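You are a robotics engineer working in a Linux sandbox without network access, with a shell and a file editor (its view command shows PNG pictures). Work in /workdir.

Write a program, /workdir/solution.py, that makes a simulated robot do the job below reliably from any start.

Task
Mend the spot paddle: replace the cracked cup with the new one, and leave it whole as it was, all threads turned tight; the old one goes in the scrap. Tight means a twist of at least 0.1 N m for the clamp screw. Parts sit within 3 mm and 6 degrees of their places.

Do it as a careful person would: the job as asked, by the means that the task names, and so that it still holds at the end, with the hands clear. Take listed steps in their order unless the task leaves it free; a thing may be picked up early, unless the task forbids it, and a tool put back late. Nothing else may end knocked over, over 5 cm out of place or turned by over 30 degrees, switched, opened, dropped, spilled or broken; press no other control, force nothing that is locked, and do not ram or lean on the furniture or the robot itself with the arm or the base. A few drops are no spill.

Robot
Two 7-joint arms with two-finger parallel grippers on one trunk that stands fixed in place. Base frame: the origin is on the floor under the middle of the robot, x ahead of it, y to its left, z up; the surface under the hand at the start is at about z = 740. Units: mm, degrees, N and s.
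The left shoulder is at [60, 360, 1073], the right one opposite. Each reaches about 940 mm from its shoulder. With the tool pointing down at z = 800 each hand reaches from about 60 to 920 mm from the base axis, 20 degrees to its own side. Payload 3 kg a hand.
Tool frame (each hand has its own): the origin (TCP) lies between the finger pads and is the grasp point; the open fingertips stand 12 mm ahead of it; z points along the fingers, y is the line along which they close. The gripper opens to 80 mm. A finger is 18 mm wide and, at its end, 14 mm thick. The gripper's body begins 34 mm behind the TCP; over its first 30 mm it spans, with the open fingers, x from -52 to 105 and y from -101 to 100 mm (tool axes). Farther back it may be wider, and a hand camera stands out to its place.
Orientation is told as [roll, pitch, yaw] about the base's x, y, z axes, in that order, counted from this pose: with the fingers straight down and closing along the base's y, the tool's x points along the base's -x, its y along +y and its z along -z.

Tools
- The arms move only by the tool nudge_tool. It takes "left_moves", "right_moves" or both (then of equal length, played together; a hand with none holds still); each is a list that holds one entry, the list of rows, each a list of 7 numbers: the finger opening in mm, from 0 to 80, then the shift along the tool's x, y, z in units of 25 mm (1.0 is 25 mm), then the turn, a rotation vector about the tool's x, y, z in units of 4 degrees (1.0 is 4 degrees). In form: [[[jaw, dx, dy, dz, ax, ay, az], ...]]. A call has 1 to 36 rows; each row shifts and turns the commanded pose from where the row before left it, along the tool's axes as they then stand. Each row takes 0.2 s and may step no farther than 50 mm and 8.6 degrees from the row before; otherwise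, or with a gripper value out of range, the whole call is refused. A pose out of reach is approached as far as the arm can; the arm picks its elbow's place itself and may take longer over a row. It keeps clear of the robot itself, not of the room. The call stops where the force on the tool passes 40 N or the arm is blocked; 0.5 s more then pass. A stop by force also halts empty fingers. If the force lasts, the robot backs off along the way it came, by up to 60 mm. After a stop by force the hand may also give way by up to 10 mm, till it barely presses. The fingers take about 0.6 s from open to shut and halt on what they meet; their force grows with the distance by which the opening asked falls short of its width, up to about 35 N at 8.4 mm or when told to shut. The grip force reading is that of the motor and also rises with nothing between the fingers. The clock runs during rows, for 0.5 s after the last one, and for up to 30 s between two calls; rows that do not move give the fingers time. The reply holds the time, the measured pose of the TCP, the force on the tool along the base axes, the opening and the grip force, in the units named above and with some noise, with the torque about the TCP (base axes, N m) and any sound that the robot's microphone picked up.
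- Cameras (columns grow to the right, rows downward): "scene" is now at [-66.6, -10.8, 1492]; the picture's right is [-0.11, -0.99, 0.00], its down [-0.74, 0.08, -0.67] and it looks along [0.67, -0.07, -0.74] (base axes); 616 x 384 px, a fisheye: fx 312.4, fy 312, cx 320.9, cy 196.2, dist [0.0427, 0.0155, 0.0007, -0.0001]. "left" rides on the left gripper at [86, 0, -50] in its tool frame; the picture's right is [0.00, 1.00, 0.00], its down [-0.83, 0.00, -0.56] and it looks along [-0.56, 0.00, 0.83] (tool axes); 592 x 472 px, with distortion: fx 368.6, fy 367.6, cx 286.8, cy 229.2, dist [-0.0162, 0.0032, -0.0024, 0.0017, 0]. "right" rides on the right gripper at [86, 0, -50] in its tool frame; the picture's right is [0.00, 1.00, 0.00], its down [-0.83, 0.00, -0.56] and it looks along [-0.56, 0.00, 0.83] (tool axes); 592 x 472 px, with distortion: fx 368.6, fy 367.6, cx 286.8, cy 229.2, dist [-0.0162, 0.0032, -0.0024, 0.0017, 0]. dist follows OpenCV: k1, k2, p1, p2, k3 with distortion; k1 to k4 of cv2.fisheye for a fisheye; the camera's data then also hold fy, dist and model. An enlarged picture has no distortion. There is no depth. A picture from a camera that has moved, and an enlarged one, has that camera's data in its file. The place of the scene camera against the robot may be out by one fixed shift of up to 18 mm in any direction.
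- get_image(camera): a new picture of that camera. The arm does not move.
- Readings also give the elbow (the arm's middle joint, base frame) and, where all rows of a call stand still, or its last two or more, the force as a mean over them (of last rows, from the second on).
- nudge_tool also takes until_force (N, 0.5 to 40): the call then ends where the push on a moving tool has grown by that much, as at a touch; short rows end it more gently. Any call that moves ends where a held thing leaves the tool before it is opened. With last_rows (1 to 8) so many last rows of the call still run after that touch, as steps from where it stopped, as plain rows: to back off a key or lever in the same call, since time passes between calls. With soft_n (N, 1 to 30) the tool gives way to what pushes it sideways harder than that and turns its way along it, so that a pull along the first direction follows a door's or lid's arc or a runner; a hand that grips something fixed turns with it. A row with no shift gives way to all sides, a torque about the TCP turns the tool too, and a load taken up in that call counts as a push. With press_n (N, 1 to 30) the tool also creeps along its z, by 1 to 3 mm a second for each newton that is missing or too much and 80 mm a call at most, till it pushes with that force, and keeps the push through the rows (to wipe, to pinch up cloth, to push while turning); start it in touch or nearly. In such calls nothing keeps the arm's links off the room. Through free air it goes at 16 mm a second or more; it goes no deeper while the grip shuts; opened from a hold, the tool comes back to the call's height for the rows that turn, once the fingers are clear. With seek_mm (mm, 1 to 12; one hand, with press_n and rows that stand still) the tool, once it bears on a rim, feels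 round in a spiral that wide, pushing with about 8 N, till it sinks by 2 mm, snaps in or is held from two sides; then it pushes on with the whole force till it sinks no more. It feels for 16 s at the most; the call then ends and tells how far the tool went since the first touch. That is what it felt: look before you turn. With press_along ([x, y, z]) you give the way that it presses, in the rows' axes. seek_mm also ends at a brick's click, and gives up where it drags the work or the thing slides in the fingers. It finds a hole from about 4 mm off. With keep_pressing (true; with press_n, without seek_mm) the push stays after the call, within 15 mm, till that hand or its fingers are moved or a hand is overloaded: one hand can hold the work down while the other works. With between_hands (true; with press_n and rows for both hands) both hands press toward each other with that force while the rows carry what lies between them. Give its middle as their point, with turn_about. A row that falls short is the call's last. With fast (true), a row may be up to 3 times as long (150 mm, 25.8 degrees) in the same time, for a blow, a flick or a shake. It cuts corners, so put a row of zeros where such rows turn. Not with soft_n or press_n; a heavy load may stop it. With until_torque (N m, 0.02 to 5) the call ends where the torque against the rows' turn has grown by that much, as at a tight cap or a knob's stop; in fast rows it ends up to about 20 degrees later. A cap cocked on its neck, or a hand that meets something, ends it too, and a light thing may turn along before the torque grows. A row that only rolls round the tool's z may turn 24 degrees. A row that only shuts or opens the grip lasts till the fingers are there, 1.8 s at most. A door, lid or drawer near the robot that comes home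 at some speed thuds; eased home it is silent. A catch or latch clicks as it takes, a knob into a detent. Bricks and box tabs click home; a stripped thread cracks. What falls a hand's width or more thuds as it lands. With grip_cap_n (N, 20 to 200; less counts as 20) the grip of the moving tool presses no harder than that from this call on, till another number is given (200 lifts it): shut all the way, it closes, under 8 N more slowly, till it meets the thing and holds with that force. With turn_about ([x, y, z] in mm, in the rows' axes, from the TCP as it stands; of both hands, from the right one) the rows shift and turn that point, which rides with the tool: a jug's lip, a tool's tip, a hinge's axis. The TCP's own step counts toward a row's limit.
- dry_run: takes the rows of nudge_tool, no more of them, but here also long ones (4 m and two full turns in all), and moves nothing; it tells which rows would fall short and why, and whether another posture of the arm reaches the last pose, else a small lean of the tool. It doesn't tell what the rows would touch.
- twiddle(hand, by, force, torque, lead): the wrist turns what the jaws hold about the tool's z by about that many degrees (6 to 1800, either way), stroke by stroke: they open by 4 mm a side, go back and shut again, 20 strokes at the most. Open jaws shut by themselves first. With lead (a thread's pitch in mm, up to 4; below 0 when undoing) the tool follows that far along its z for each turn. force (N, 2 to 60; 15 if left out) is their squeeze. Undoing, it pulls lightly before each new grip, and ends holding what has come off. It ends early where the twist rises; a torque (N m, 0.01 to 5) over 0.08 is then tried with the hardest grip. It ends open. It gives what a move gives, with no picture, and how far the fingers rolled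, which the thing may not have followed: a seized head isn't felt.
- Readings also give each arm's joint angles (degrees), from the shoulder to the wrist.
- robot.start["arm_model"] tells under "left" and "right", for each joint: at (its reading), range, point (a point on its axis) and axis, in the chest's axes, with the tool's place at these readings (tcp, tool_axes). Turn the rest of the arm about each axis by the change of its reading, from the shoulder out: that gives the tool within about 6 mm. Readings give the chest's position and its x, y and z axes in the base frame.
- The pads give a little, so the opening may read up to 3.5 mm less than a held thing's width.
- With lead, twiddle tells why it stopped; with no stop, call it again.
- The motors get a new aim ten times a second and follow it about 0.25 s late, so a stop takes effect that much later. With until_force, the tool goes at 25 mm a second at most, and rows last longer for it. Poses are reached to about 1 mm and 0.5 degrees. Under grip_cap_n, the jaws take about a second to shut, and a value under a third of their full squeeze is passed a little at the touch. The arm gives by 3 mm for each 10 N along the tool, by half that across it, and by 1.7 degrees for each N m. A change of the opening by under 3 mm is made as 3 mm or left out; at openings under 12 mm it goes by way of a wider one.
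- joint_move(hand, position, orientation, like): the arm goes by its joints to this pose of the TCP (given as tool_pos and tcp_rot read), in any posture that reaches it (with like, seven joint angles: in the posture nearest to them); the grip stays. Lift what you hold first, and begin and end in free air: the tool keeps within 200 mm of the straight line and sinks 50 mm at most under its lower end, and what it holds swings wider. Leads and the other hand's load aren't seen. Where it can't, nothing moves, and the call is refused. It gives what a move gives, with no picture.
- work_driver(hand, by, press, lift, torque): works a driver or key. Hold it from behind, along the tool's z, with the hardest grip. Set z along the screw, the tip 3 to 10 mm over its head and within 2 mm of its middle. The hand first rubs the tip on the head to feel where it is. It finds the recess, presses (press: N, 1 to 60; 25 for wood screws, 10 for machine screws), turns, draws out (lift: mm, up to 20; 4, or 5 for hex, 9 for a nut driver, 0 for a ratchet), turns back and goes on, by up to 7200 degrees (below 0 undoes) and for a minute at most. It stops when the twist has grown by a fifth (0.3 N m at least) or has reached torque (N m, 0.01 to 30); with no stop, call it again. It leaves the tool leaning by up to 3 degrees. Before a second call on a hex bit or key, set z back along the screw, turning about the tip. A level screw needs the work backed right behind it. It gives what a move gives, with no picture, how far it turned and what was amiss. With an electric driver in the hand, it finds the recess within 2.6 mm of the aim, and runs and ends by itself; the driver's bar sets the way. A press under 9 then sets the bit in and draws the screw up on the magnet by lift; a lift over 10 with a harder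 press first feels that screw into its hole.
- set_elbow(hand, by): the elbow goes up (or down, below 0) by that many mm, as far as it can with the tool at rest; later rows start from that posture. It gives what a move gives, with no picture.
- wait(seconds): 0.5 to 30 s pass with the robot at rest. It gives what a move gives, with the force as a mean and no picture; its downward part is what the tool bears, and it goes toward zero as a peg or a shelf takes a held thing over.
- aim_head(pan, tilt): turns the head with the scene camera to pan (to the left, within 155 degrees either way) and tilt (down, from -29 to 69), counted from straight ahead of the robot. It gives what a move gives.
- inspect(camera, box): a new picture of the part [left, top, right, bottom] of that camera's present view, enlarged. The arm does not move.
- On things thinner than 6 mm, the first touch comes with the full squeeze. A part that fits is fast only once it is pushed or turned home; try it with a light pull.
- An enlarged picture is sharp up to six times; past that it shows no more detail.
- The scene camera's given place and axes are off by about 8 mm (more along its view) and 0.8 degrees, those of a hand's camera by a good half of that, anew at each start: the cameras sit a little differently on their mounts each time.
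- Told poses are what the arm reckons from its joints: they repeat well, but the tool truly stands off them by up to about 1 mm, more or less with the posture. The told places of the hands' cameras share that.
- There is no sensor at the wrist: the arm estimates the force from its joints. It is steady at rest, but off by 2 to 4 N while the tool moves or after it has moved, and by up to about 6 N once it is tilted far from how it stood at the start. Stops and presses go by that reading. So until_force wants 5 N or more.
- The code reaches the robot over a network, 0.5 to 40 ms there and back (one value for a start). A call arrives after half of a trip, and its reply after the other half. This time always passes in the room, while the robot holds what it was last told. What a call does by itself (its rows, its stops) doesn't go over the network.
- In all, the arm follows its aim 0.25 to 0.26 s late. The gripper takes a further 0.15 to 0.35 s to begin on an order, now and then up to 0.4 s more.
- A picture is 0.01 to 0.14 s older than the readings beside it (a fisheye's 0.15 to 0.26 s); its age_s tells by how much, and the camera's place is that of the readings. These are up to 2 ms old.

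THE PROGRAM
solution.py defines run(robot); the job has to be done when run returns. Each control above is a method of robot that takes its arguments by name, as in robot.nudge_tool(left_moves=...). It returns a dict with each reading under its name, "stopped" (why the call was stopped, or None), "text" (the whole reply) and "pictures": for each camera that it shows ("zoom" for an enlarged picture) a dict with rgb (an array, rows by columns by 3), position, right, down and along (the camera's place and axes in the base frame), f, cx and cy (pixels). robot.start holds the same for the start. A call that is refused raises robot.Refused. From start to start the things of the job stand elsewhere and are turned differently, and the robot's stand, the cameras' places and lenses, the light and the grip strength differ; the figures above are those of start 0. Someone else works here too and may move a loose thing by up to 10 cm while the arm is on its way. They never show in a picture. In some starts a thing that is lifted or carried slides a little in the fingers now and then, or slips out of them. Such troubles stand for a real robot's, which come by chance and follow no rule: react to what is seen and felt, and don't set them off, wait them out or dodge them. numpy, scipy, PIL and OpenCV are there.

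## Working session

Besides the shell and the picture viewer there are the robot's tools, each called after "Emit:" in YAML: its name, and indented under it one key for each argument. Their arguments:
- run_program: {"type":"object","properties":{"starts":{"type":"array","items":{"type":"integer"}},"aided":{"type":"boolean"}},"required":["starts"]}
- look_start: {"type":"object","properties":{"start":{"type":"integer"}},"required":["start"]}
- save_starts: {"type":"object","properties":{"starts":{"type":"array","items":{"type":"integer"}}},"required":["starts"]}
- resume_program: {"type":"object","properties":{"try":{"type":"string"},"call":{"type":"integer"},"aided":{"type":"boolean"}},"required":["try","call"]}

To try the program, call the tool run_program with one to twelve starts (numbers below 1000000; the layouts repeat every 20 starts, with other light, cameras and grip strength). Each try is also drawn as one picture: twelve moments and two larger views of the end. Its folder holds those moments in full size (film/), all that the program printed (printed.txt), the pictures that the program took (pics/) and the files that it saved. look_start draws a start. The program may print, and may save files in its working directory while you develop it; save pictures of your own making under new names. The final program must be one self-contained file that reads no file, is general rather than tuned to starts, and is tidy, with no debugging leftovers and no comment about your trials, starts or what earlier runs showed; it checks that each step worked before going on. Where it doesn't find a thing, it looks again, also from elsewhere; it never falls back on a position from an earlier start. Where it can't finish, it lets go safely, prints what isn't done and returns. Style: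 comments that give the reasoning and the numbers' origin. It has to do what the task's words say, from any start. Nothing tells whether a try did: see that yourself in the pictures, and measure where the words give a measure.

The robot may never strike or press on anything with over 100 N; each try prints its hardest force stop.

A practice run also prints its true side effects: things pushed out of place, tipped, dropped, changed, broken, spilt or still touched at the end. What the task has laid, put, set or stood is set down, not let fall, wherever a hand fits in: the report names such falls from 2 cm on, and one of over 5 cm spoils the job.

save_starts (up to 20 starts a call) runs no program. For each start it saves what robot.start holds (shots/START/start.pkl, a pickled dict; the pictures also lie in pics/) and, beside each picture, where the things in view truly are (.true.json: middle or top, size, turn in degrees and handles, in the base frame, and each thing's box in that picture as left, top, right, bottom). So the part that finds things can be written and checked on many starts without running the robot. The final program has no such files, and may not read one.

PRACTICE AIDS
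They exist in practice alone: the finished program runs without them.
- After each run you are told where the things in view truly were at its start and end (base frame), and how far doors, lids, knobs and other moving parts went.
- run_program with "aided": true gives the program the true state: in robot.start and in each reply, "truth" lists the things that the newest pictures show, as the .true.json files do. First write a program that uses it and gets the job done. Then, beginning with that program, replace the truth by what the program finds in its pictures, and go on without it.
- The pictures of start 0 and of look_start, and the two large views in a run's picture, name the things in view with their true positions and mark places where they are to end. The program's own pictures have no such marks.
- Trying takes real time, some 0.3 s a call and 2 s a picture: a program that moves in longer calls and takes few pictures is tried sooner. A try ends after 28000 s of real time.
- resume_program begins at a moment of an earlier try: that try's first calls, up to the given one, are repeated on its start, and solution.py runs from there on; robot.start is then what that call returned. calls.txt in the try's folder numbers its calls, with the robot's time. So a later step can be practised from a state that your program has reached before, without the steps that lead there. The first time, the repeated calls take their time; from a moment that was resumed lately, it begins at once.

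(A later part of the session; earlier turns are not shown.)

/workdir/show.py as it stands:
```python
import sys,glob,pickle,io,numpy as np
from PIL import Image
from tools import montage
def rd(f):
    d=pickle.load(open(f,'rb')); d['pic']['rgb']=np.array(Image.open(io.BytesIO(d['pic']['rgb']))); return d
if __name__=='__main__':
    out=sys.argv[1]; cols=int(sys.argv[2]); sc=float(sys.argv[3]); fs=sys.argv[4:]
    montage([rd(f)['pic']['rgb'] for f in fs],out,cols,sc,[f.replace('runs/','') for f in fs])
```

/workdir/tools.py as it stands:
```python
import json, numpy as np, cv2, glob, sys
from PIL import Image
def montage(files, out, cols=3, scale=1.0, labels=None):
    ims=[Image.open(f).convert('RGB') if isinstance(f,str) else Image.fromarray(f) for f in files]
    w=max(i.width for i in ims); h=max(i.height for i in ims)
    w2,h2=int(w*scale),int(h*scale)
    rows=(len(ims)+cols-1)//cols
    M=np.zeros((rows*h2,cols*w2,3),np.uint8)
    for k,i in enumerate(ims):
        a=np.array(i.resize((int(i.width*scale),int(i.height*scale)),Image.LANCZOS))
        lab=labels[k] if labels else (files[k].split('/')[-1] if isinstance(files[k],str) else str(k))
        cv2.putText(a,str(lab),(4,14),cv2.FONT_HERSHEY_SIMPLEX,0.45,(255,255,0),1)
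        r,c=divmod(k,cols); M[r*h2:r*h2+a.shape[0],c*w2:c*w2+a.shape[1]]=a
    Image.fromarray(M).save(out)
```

```bash
cd /workdir; ls; ls src old; cat src/a_geometry.py; cat src/b_shapes.py; cat src/b_parts.py
```

```text
__pycache__
ba.py
ba1.py
ba2.py
base.py
cal0.py
dev.py
dims.py
ex.py
fit0.py
geo.py
m1.py
m2.py
old
pics
runs
shots
show.py
solution.py
src
start0
t1.py
t2.py
t3.py
t4.py
t5.py
t6.py
t7.py
t8.py
tmp
tools.py
v.py
old:
d_arm.py
src1

src:
a_geometry.py
b_parts.py
b_shapes.py
c_vision.py
x_aided.py
"""Mend the spot paddle: put the new cup in place of the cracked one.

Cover, screws, clamp bar and pad strip come off the carrier's two pins, the
cups are changed, and all goes back in reverse order.  The left hand moves the
flat parts and the new cup; the right one turns the screws with its finger tips
and scraps the old cup.  Things are found by laying their shapes over the hand
cameras' pictures: before each grasp, in the hand, and after letting go.

Units are mm, degrees and N.  Poses are 4 x 4 matrices.
"""
from dataclasses import dataclass
from itertools import product

import cv2
import numpy as np
from scipy.optimize import least_squares
from scipy.spatial.transform import Rotation


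class Mishap(Exception):
    """A step did not work, but may when tried again."""


class Trouble(Exception):
    """The job cannot go on."""


# ------------------------------------------------------------------ geometry

inv, norm = np.linalg.inv, np.linalg.norm
random = np.random.default_rng(0)
DOWN = np.diag([-1.0, 1.0, -1.0, 1.0])  # the tool at roll, pitch, yaw = 0


def nudge(v):
    """The pose of a shift v[:3] and a rotation vector v[3:], or a stack of them."""
    v = np.array(v, float)
    T = np.zeros(v.shape[:-1] + (4, 4))
    T[..., :3, :3] = Rotation.from_rotvec(v[..., 3:], degrees=True).as_matrix()
    T[..., :3, 3], T[..., 3, 3] = v[..., :3], 1
    return T


def as_nudge(T):
    return np.r_[T[:3, 3], Rotation.from_matrix(T[:3, :3]).as_rotvec(degrees=True)]


def pose(x=0.0, y=0.0, z=0.0, yaw=0.0):
    return nudge([x, y, z, 0, 0, yaw])


def turn(x=0.0, y=0.0, z=0.0):
    return nudge([0, 0, 0, x, y, z])


def raised(T, dz):
    return pose(z=dz) @ T


def carry(T, points):
    return points @ T[:3, :3].T + T[:3, 3]


def heading(T):
    """The yaw, read from the y axis, which stays level when a tool pitches."""
    return np.degrees(np.arctan2(-T[0, 1], T[1, 1]))


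def tilt(T):
    """The angle between the pose's z axis and the upright."""
    return np.degrees(np.arccos(np.clip(T[2, 2], -1, 1)))


def wrap(angle):
    return (angle + 180) % 360 - 180


def apart(A, B):
    """The distance and the angle between two poses."""
    v = as_nudge(inv(A) @ B)
    return norm(v[:3]), norm(v[3:])


# -------------------------------------------------------------------- shapes

class Shape:
    """What a thing shows and what it hides, in its own frame.

    A row of `edges` is a point, the edge's direction there, the normals of
    the two faces that meet in it, and 1 if it shows only as an outline.
    A row of `spots` is a point on a face, its normal and its colour.
    `solids` are boxes, each a pose and three half sizes.
    """

    def __init__(self, edges=(), spots=(), solids=()):
        self.edges = np.reshape(edges, (-1, 13))
        self.spots = np.reshape(spots, (-1, 7))
        self.solids = list(solids)

    def __add__(self, other):
        return Shape(np.r_[self.edges, other.edges], np.r_[self.spots, other.spots], self.solids + other.solids)

    def at(self, T):
        def moved(rows):
            vectors = rows[:, :-1].reshape(-1, 3) @ T[:3, :3].T
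            rows = np.c_[vectors.reshape(len(rows), rows.shape[1] - 1), rows[:, -1]]
            rows[:, :3] += T[:3, 3]
            return rows
        return Shape(moved(self.edges), moved(self.spots), [(T @ S, half) for S, half in self.solids])

    @property
    def points(self):
        return self.edges[:, :3]

    @property
    def middle(self):
        return (self.points.min(0) + self.points.max(0)) / 2

    def room(self, other):
        """The least gap between two shapes; below 0 where they overlap."""
        return min(np.min(np.max(abs(carry(inv(S), a.points)) - half, axis=1))
                   for a, b in ((self, other), (other, self)) if len(a.edges) for S, half in b.solids)


def union(shapes):
    return sum(shapes, Shape())


def spread(low, high, step):
    """Points about `step` apart that keep half a step off both ends."""
    count = max(2, round((high - low) / step))
    return low + (np.arange(count) + 0.5) * (high - low) / count


def box(x, y, z, colour=None, rounded=0.0, step=3.0):
    low, high = np.transpose([x, y, z]).astype(float)
    middle, half, axes = (low + high) / 2, (high - low) / 2, np.eye(3)
    # A rounded edge has no crease to see; three outlines stand in for it.
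    sectors = np.radians([(0, 30), (30, 60), (60, 90)] if rounded else [(0, 90)])
    edges, spots = [], []
    for i, j, k in (0, 1, 2), (1, 2, 0), (2, 0, 1):
        for a, b in product((axes[j], -axes[j]), (axes[k], -axes[k])):
            for first, last in sectors:
                n1, n2, out = (a * np.cos(t) + b * np.sin(t) for t in (first, last, (first + last) / 2))
                corner = middle + (a + b) * (half - rounded) + out * rounded
                edges += [np.r_[corner + axes[i] * s, axes[i], n1, n2, rounded > 0]
                          for s in spread(rounded - half[i], half[i] - rounded, step)]
        if colour is not None and min(half[j], half[k]) > 4:
            spots += [np.r_[middle + n * half + axes[j] * s + axes[k] * t, n, colour] for n in (axes[i], -axes[i])
                      for s in spread(-half[j], half[j], 3 * step) for t in spread(-half[k], half[k], 3 * step)]
    return Shape(edges, spots, [(pose(*middle), half - 0.2 * rounded)])


def tub(x, y, z, wall, colour, step=3.0):
    """A box that is open at the top."""
    outer = box(x, y, z, colour, step=step)
    (x0, x1), (y0, y1) = np.add([x, y], [wall, -wall])
    rim = box((x0, x1), (y0, y1), z, step=step).edges
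    rim = rim[np.isclose(rim[:, 2], z[1])]
    rim[:, 6:12] = 0, 0, 1, 0, 0, 1
    sides = (x, y, (z[0], z[0] + wall)), ((x[0], x0), y, z), ((x1, x[1]), y, z), (x, (y[0], y0), z), (x, (y1, y[1]), z)
    # The spots on the missing lid stay: through it the tub's own colour shows.
    return Shape(np.r_[outer.edges, rim], outer.spots, [box(*side, step=99).solids[0] for side in sides])


def spokes(count):
    angles = np.arange(count) * 2 * np.pi / count
    return np.c_[np.cos(angles), np.sin(angles), 0 * angles]


def ring(x, y, z, radius, facing=1):
    """The rim of a hole in a face that looks up (or down)."""
    up = np.array([0, 0, facing])
    return Shape([np.r_[[x, y, z] + radius * out, np.cross(up, out), up, up, 0] for out in spokes(12)])


def rod(x, y, z, radius, step=2.0):
    """The outline of an upright cylinder."""
    rays = spokes(20)
    edges = [np.r_[[x, y, height] + radius * (a + b) / norm(a + b), 0, 0, 1, a, b, 1]
             for a, b in zip(rays, np.roll(rays, 1, 0)) for height in spread(*z, step)]
    return Shape(edges, solids=[(pose(x, y, np.mean(z)), np.array([0.75 * radius, 0.75 * radius, np.ptp(z) / 2]))])


def disc(x, y, z, radius, facing=1):
    """The rim of a cylinder's end."""
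    up = np.array([0, 0, facing])
    return Shape([np.r_[[x, y, z] + radius * out, np.cross(up, out), up, out, 0] for out in spokes(20)])


# ------------------------------------------------- the parts, as they measure

# A colour is log(red / green), log(blue / green) and log(brightness), then how
# far hue and brightness stray with light, shade and gloss.
SLATE, WHITE, STEEL, BLACK, PURPLE, YELLOW, BLUE, RED = range(8)
COLOURS = np.array([(-0.12, 0.03, 4.50, 0.09, 0.7), (0.03, -0.05, 5.15, 0.10, 0.5),
                    (0.01, -0.02, 4.85, 0.09, 0.9), (0.00, 0.00, 3.55, 0.20, 0.5),
                    (0.43, 0.30, 4.45, 0.30, 0.9), (0.14, -0.68, 4.60, 0.35, 1.0),
                    (-0.38, 0.19, 4.50, 0.20, 0.9), (0.70, -0.05, 4.77, 0.35, 0.9)])

BOARD_TOP = 748  # an 8 mm board on the table at z = 740
PIN_TOP = 63     # above the carrier's foot
PIN_Y, SCREW_Y = 14, 36  # from the middle of the stack


def holes(z, facing=1):
    return union(ring(0, side * y, z, radius, facing) for side in (1, -1) for y, radius in ((PIN_Y, 3.2), (SCREW_Y, 3.5)))


def slat(thickness, colour):
    return box((-11, 11), (-50, 50), (0, thickness), colour) + holes(thickness) + holes(0, -1)


def cup(colour):
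    return box((-17.2, 11), (-50, 50), (0, 3), colour) + holes(3) + holes(0, -1) + tub((-93, -17.2), (-36, 36), (-23, 11), 2.8, colour)


def hand(gap):
    """Fingers, body, the box on its back and the camera, in the tool's frame."""
    finger = box((-9.5, 9.5), (0, 14), (-12, 12), step=4) + box((-11, 11), (2, 26), (-35, -12), step=6)
    return (union(finger.at(turn(z=a) @ pose(y=gap / 2)) for a in (0, 180)) + box((-26, 26), (-101, 101), (-110, -34), step=8)
            + box((-56, -26), (-20, 20), (-90, -45), step=12) + box((66, 110), (-20, 20), (-90, -36), step=12))


# Each part of the stack has its origin on its underside, between the pins.
CARRIER = (box((-103, 47), (-70, 70), (0, 8.5), WHITE, rounded=3.5, step=4) + box((-15, 23), (-52, 52), (8.5, 41), STEEL)
           + rod(0, 0, (23, 45), 8, step=3).at(nudge([0, 0, 24, 0, 90, 0]))
           + union(rod(0, side * PIN_Y, (41, PIN_TOP - 1), 2.5) + ring(0, side * PIN_Y, PIN_TOP, 1.7) + ring(0, side * SCREW_Y, 41, 3)
                   for side in (1, -1)))
COVER = box((-11.1, 11.1), (-50.1, 50.1), (0, 12), PURPLE, rounded=2)
SCREW = (rod(0, 0, (0, 4), 5.5, step=1.3) + disc(0, 0, 4, 5.5) + disc(0, 0, 0, 5.5, -1) + rod(0, 0, (-23, 0), 3) + disc(0, 0, -23, 2.5, -1)
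         + Shape(spots=[np.r_[0, 0, z, n, STEEL] for z in (-20, -15, -10, -5, 2) for n in spokes(4)]))
TRAY = tub((-69, 69), (-69, 69), (0, 25), 2.4, RED, step=5)

# The board, from the middle of its top, bears a stand with two holes for the
# screws, three pairs of rests for the flat parts, and two ledges.
STAND = [pose(-70, y, 25) for y in (-135, -180)]
RESTS = [pose(x, 190, 8) for x in (-8, -65, -122)]
BOARD = (box((-170, 170), (-290, 290), (-8, 0), rounded=2.3, step=10) + box((-78.5, -61.5), (-188.6, -126.4), (0, 25), STEEL)
         + union(ring(0, 0, 0, 3.3).at(hole) for hole in STAND)
         + union(box((-11, 11), (y - 4, y + 4), (-8, 0), step=4).at(rest) for rest in RESTS for y in (-25, 25))
         + Shape(spots=[(x, y, 0, 0, 0, 1, SLATE) for x in range(-150, 50, 40) for y in (-110, -90, 90, 110, 130)]))
# The leaflet leans back by 36 degrees behind the board; this is as near as it may stand.
LEAFLET = box((0, 20), (-265, 265), (0, 330), step=20).at(nudge([185, 0, -8, 0, 36, 0]))
TABLE = Shape(solids=[(pose(z=BOARD_TOP - 58), np.array([2000, 2000, 50]))])
```

```bash
cd /workdir; cat src/c_vision.py; cat dev.py
```

```text
# -------------------------------------------------------------------- vision

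class View:
    """A picture without distortion, and the pose that it was taken from."""

    def __init__(self, picture, camera, hiding, cast):
        rgb = np.asarray(picture["rgb"], np.uint8)
        self.focal = np.array([picture["f"], picture.get("fy", picture["f"])])
        self.centre = np.array([picture["cx"], picture["cy"]])
        self.size = np.array(rgb.shape[1::-1])
        if picture.get("dist") is not None:
            K = np.r_[np.c_[np.diag(self.focal), self.centre], [[0, 0, 1]]]
            maps = cv2.initUndistortRectifyMap(K, np.array(picture["dist"]), None, K, tuple(self.size), cv2.CV_32FC1)
            rgb = cv2.remap(rgb, *maps, cv2.INTER_CUBIC, borderMode=cv2.BORDER_REPLICATE)
        self.rgb = cv2.GaussianBlur(rgb.astype(np.float32), (0, 0), 0.7)
        self.pose, self.hiding = camera, hiding  # the latter rides in front of the camera
        red, green, blue = np.moveaxis(np.log(self.rgb + 4), 2, 0)
        self.tints = np.dstack([red - green, blue - green, np.log(self.rgb.mean(2) + 4)]) - np.float32(cast)
        # Most of a picture is flat, so the median slope measures its grain.
        self.grain = float(np.median(norm(np.gradient(self.rgb[::4], axis=1), axis=2)))

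    def pixels(self, points, T=np.eye(4)):
        """Where points, given in the frame T, fall in the picture."""
        seen = carry(inv(self.pose) @ T, points)
        return seen[:, :2] / np.maximum(seen[:, 2:], 1) * self.focal + self.centre

    def rays(self, uv):
        """The way through each pixel, in the base frame, for 1 mm of depth."""
        return np.c_[(uv - self.centre) / self.focal, np.ones(len(uv))] @ self.pose[:3, :3].T

    def inside(self, uv):
        return np.all((uv > 4) & (uv < self.size - 5), axis=-1)

    def depths(self, uv, solids):
        """How deep in the picture each pixel meets the first solid."""
        rays, depths = self.rays(uv).T.astype(np.float32), np.full(len(uv), 5000.0)
        for S, half in solids + self.hiding.solids:
            eye, way = carry(inv(S), self.pose[:3, 3]), np.float32(S[:3, :3].T) @ rays + 1e-9
            # Solids are shrunk a little, or each would hide its own edges.
            a, b = (np.float32(side * (half - 0.7) - eye)[:, None] / way for side in (-1, 1))
            enter, leave = np.minimum(a, b).max(0), np.maximum(a, b).min(0)
            depths = np.where((enter > 0) & (enter < leave), np.minimum(depths, enter), depths)
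        return depths

    def shown(self, shape, T, around):
        """The part of a shape that this view can see."""
        eye = carry(inv(T), self.pose[:3, 3])[None]
        solids = [(T @ S, half) for S, half in shape.solids] + around.solids
        kept = []
        for rows in shape.edges, shape.spots:
            rows = rows[facing(rows, eye)[0]]
            uv, depth = self.pixels(rows[:, :3], T), carry(inv(self.pose) @ T, rows[:, :3])[:, 2]
            kept.append(rows[self.inside(uv) & (depth > 0) & (depth < self.depths(uv, solids) + 0.1)])
        return Shape(*kept)

    def tints_at(self, uv):
        u, v = uv.round().astype(int).T
        return self.tints[v, u]

    def match(self, edges, T, reach):
        """For each edge point the picture's likeliest edge within `reach` pixels.

        Gives its place, the direction across it, and a weight from 0 to 1.
        """
        uv = self.pixels(edges[:, :3], T)
        along = self.pixels(edges[:, :3] + 0.1 * edges[:, 3:6], T) - uv
        along /= norm(along, axis=1, keepdims=True) + 1e-9
        across = along[:, ::-1] * [1, -1]
        if not len(uv):
            return uv, across, np.zeros(0)
        offsets = np.arange(-reach - 1, reach + 1.1, 0.5)
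        lines = uv[:, None] + offsets[:, None] * across[:, None]
        profile = sum(cv2.remap(self.rgb, (lines + s * along[:, None]).astype(np.float32), None, cv2.INTER_CUBIC,
                                borderMode=cv2.BORDER_REPLICATE) for s in (-1.5, 0, 1.5)) / 3
        slope = norm(profile[:, 2:] - profile[:, :-2], axis=2)
        before, peak, after = slope[:, :-2], slope[:, 1:-1], slope[:, 2:]
        strength = (peak - 2 * self.grain).clip(0) * ((peak >= before) & (peak > after))
        strength /= strength + 3 * self.grain + 2
        best = np.arange(len(uv)), np.argmax(strength / (1 + 2 * (offsets[2:-2] / reach) ** 2), 1)
        between = (after - before)[best] / (2 * peak - before - after)[best].clip(1e-6) / 4
        return uv + (offsets[2:-2][best[1]] + between.clip(-0.3, 0.3))[:, None] * across, across, strength[best]


def facing(rows, eyes):
    """For each eye, which edge points or spots are turned its way."""
    def front(k):
        return eyes @ rows[:, k:k + 3].T > np.sum(rows[:, :3] * rows[:, k:k + 3], 1)
    if rows.shape[1] == 7:
        return front(3)
    return np.where(rows[:, 12] > 0, front(6) != front(9), front(6) | front(9))


def likeness(tints, colour):
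    """1 for the very colour, 0 at the edge of its range, -1 for another one."""
    colour = COLOURS[np.int_(colour)]
    return (1 - np.sum(((tints - colour[..., :3]) / colour[..., [3, 3, 4]]) ** 2, axis=-1)).clip(-1)


class Judge:
    """Weighs what one view says for or against many poses of a shape at once."""

    def __init__(self, view, shape, around, near=None):
        """With no pose `near`, edges that the things around account for don't count."""
        self.view = view
        if near is not None:
            shape = view.shown(shape, near, around)
        every = 1 + len(shape.edges) // (200 if near is not None else 500)
        self.edges, self.spots = (random.permutation(rows)[::every] for rows in (shape.edges, shape.spots))
        grid = np.mgrid[2:view.size[1] + 2:4, 2:view.size[0] + 2:4]
        self.depth = view.depths(grid[::-1].reshape(2, -1).T, around.solids).reshape(grid.shape[1:])
        dx, dy = (cv2.Sobel(view.rgb, cv2.CV_32F, *order) for order in ((1, 0), (0, 1)))
        # Sobel's kernel multiplies the slope by 8.
        self.lines = cv2.Canny(np.int16(dx), np.int16(dy), 8 * (1 + view.grain), 8 * (2 + 2 * view.grain), L2gradient=True)
        if near is None:
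            known = view.shown(around, np.eye(4), Shape()).edges
            ends = np.stack([view.pixels(known[:, :3] + s * known[:, 3:6]) for s in (-2, 2)], 1)
            cv2.polylines(self.lines, list(ends.round().astype(np.int32)), False, 0, 4)
        # For 8 directions, how far each pixel is from an edge that runs that way.
        runs = np.arctan2(2 * np.sum(dx * dy, 2), np.sum(dx * dx - dy * dy, 2)) / np.pi * 4 + 4
        self.distances = np.array([cv2.distanceTransform(np.uint8((self.lines == 0) | (abs((runs - k + 4) % 8 - 4) > 0.9)),
                                                         cv2.DIST_L2, 3) for k in range(8)])

    def cast(self, rows, C):
        """The rows seen at the poses C (camera frame): pose, row, place, pixel."""
        i, j = np.nonzero(facing(rows, -np.einsum("nij,ni->nj", C[:, :3, :3], C[:, :3, 3])))
        seen = (C[:, :3, :3] @ rows[:, :3].T)[i, :, j] + C[i, :3, 3]
        uv = (seen[:, :2] / seen[:, 2:].clip(1) * self.view.focal + self.view.centre + 0.5).astype(int)
        keep = np.flatnonzero(self.view.inside(uv))
        keep = keep[seen[keep, 2] < self.depth[uv[keep, 1] // 4, uv[keep, 0] // 4] + 3]
        return i[keep], j[keep], seen[keep], uv[keep]

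    def rate(self, poses, slack):
        """The evidence for each pose, if edges may be off by `slack` mm."""
        C = inv(self.view.pose) @ poses
        i, j, seen, uv = self.cast(self.edges, C)
        way = (C[:, :3, :3] @ self.edges[:, 3:6].T)[i, :, j]
        way = way[:, :2] * seen[:, 2:] - seen[:, :2] * way[:, 2:]
        runs = np.round(np.arctan2(way[:, 1], way[:, 0]) / np.pi * 8).astype(int) % 8
        off = self.distances[runs, uv[:, 1], uv[:, 0]] / (2 + slack * self.view.focal[0] / seen[:, 2])
        # Faint edges are often missed, so a miss weighs less than a hit; and
        # with much slack a hit says little.
        marks = np.bincount(i, (0.7 - off).clip(-0.3), len(poses)) / (1 + slack / 3)
        i, j, _, uv = self.cast(self.spots, C)
        return marks + np.bincount(i, likeness(self.view.tints_at(uv), self.spots[j, 6]), len(poses))


def scatter(poses, middle, doubt):
    """The poses, each moved at random by about `doubt`, along and about the base's axes."""
    moves = nudge(random.normal(size=(len(poses), 6)) * doubt)
    centres = poses[:, :3, :3] @ middle + poses[:, :3, 3]
    moves[:, :3, 3] += centres - np.einsum("nij,nj->ni", moves[:, :3, :3], centres)
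    return moves @ poses


def climb(judges, poses, middle, doubt, climbers):
    """Lets the best poses climb in ever smaller steps, ever fewer of them; best first."""
    doubt = np.array(doubt, float)
    poses = poses[:, None]
    for step in range(14):
        slack = doubt[:3].max()
        marks = np.concatenate([sum(judge.rate(some, slack) for judge in judges)
                                for some in np.array_split(poses.reshape(-1, 4, 4), 1 + poses.size // 8000)]).reshape(poses.shape[:2])
        order = np.argsort(-marks.max(1))[:max(4, int(climbers * 0.8 ** step))]
        best = poses[order, marks.argmax(1)[order]]
        poses = scatter(np.repeat(best, 16, 0), middle, doubt).reshape(-1, 16, 4, 4)
        poses[:, 0] = best
        doubt *= 0.82
    return best


def adjust(sightings, doubt, around, reaches=(5, 3, 2, 1.5)):
    """Finds the numbers p that lay the shapes' edges on the pictures' edges.

    `sightings` are (view, shape, function from p to the shape's pose);
    `doubt` tells how far from 0 each number may well be.
    """
    p, prior = np.zeros(len(doubt)), np.diag(np.array(doubt, float) ** -2)
    shown = [view.shown(shape, where(p), around).edges for view, shape, where in sightings]
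    for reach in reaches:
        errors, slopes, weights = [], [], []
        for (view, _, where), edges in zip(sightings, shown):
            found, across, weight = view.match(edges, where(p), reach)
            off = [np.sum((view.pixels(edges[:, :3], where(q)) - found) * across, 1) for q in (p, *(p + 0.01 * np.eye(len(p))))]
            errors.append(off[0])
            slopes.append((np.transpose(off[1:]) - off[0][:, None]) / 0.01)
            weights.append(weight)
        error, slope, weight = map(np.concatenate, (errors, slopes, weights))
        step = np.zeros(len(p))
        for _ in range(4):
            # Stray matches fade out.  Neighbouring points err alike, so each
            # counts as if it were good to 1.5 pixels only.
            trust = weight / (1 + ((error + slope @ step) / (0.3 * reach)) ** 2) ** 2 / 1.5 ** 2
            step = -np.linalg.solve(slope.T * trust @ slope + prior, slope.T * trust @ error + prior @ p)
        p += step
    return p


def support(shape, T, views, around):
    """The shares of the edges and of the colours that are seen where they should be."""
    edges, colours = [], []
    for view in views:
        shown = view.shown(shape, T, around)
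        found, _, weight = view.match(shown.edges, T, 2)
        edges += list((norm(found - view.pixels(shown.points, T), axis=1) < 1.2) & (weight > 0.1))
        colours += list(likeness(view.tints_at(view.pixels(shown.spots[:, :3], T)), shown.spots[:, 6]) > 0)
    # A glimpse of a few points proves nothing.
    return sum(edges) / max(len(edges), 25), (sum(colours) + 1) / (len(colours) + 1)


def refine(shape, T, views, doubt, around):
    """The pose near T that suits the views best; `doubt` is along and about the base's axes."""
    if max(doubt[:3]) > 1:
        judges = [Judge(view, shape, around, T) for view in views]
        starts = scatter(np.repeat(T[None], 200, 0), shape.middle, doubt)
        starts[0] = T
        T = climb(judges, starts, shape.middle, np.multiply(doubt, 0.5), 12)[0]
    centre = pose(*carry(T, shape.middle))

    def where(p):
        return centre @ nudge(p) @ inv(centre) @ T
    return where(adjust([(view, shape, where) for view in views], np.minimum(doubt, 3), around))


def guesses(judge, shape, colour, attitudes, centre, radius, count):
    """Poses that put a spot of the shape on a pixel of its colour near an unexplained edge."""
    view = judge.view
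    v, u = np.nonzero((likeness(view.tints, colour) > 0.2) & (judge.distances.min(0) < 6))
    rays = view.rays(np.c_[u, v])
    points = view.pose[:3, 3] + rays * judge.depth[v // 4, u // 4, None]
    near = np.flatnonzero((norm(points[:, :2] - centre[:2], axis=1) < radius) & (points[:, 2] < BOARD_TOP + 80))
    if not len(near):
        return np.zeros((0, 4, 4))
    near, spins = random.choice(near, count), np.zeros((count, 6))
    spins[:, 5] = random.uniform(0, 360, count)
    poses = nudge(spins) @ attitudes[random.integers(len(attitudes), size=count)]
    spots = shape.spots[shape.spots[:, 6] == colour]
    upper = np.argmax((poses[:, 2, :3] @ spots[:, 3:6].T > 0.5) + random.random((count, len(spots))), axis=1)
    spots = np.einsum("nij,nj->ni", poses[:, :3, :3], spots[upper, :3])
    # The shape's lowest point is as high as what the pixel would show without it.
    heights = spots[:, 2] - np.min(poses[:, 2, :3] @ shape.points[::7].T, axis=1)
    poses[:, :3, 3] = points[near] + rays[near] * (heights / rays[near, 2])[:, None] - spots
    return poses


def search(shape, attitudes, views, around, centre, radius):
    """The likeliest pose within `radius` of a point, or None; `attitudes` are the ways the shape may lie."""
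    judges = [Judge(view, shape, around) for view in views]
    cases = list(product(judges, set(shape.spots[:, 6])))
    poses = np.concatenate([guesses(judge, shape, colour, attitudes, centre, radius, 6000 // len(cases)) for judge, colour in cases])
    if not len(poses):
        return None
    size, lean = np.ptp(shape.points, axis=0).max() / 16, 4 if len(attitudes) > 1 else 0.3
    found = climb(judges, poses, shape.middle, [size, size, size / 2, lean, lean, 8], 60)
    found = [refine(shape, T, views, [1, 1, 1, lean, lean, 2], around) for T in found]
    return max(found, key=lambda T: sum(judge.rate(T[None], 0)[0] for judge in judges))
import sys,glob,pickle,io,os,time,numpy as np,types,cv2
from PIL import Image
from tools import montage
from show import rd
np.set_printoptions(suppress=True,linewidth=200,precision=2)
def build(files):
    src=''.join(open('/workdir/src/'+f).read() for f in files); open('/workdir/tmp/SRC.py','w').write(src); m=types.ModuleType('S'); sys.modules['S']=m; exec(compile(src,'/workdir/tmp/SRC.py','exec'),m.__dict__); return m
S=build([f for f in sorted(os.listdir('/workdir/src'),key=lambda f:f.replace('b_parts','b_z')) if f[0] in 'abcde' and f.endswith('.py')]); globals().update({k:v for k,v in S.__dict__.items() if not k.startswith('__')})
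def pic(run,label):
    f=glob.glob(f'{run}/???_{label}.pkl'); return rd(sorted(f)[-1]) if f else None
RUNS=['runs/023_start100']+sorted(glob.glob('runs/024_*'))
def tcp(d):
    h=d['cam']; T=np.eye(4); T[:3,:3]=Rotation.from_euler('xyz',d['read'][h+'_tcp_rot'],degrees=True).as_matrix(); T[:3,3]=d['read'][h+'_tool_pos']; return T@DOWN
def told(p):
    T=np.eye(4); T[:3,:3]=Rotation.from_matrix(np.c_[p['right'],p['down'],p['along']]).as_matrix(); T[:3,3]=p['position']; return T
def truth(d,name):
    OFF={'spot paddle board':(0,0,8),'paddle carrier':(28,0,0),'screw cover':(0,0,0),'clamp bar':(0,0,0),'rubber pad strip':(0,0,0),'new cup':(40.5,0,23),'cracked cup':(40.5,0,23),'red scrap tray':(0,0,0)}
    t=[t for t in d['truth'] if t['name']==name]
    if not t: return None
    t=t[0]; return pose(*t['centre'][:2],t['foot_top_z'][0],t['yaw']+90)@pose(*OFF[name])
def mkview(d,mount=None,cast=(0,0,0)):
    T=tcp(d); gap=d['read'][d['cam']+'_finger_gap']; v=View(d['pic'],told(d['pic']) if mount is None else T@mount,hand(gap).at(T),cast); v.tool=T; v.gap=gap; return v
def draw(view,items,around=None,k=1,reach=2):
    im=cv2.resize(np.clip(view.rgb,0,255).astype('uint8'),None,fx=k,fy=k,interpolation=cv2.INTER_CUBIC)
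    for shape,T in items:
        e=view.shown(shape,T,around or Shape()).edges
        if not len(e): continue
        uv=view.pixels(e[:,:3],T); f,ac,w=view.match(e,T,reach); ok=(norm(f-uv,axis=1)<1.2)&(w>.1)
        for u,o in zip(uv,ok): cv2.circle(im,tuple(np.round((u*k+(k-1)/2)*16).astype(int)),18,(0,255,0) if o else (255,0,0),-1,cv2.LINE_AA,4)
    return im
OLD,NEW,STRIP,BAR=cup(YELLOW),cup(BLUE),slat(5,BLACK),slat(9,STEEL)
def assembly(names):
    return CARRIER+union(s.at(T) for n,s,T in (('old',OLD,pose(z=41)),('new',NEW,pose(z=41)),('strip',STRIP,pose(z=44)),('bar',BAR,pose(z=49)),('s1',SCREW,pose(0,36,58)),('s2',SCREW,pose(0,-36,58)),('cover',COVER,pose(z=59))) if n in names)
```

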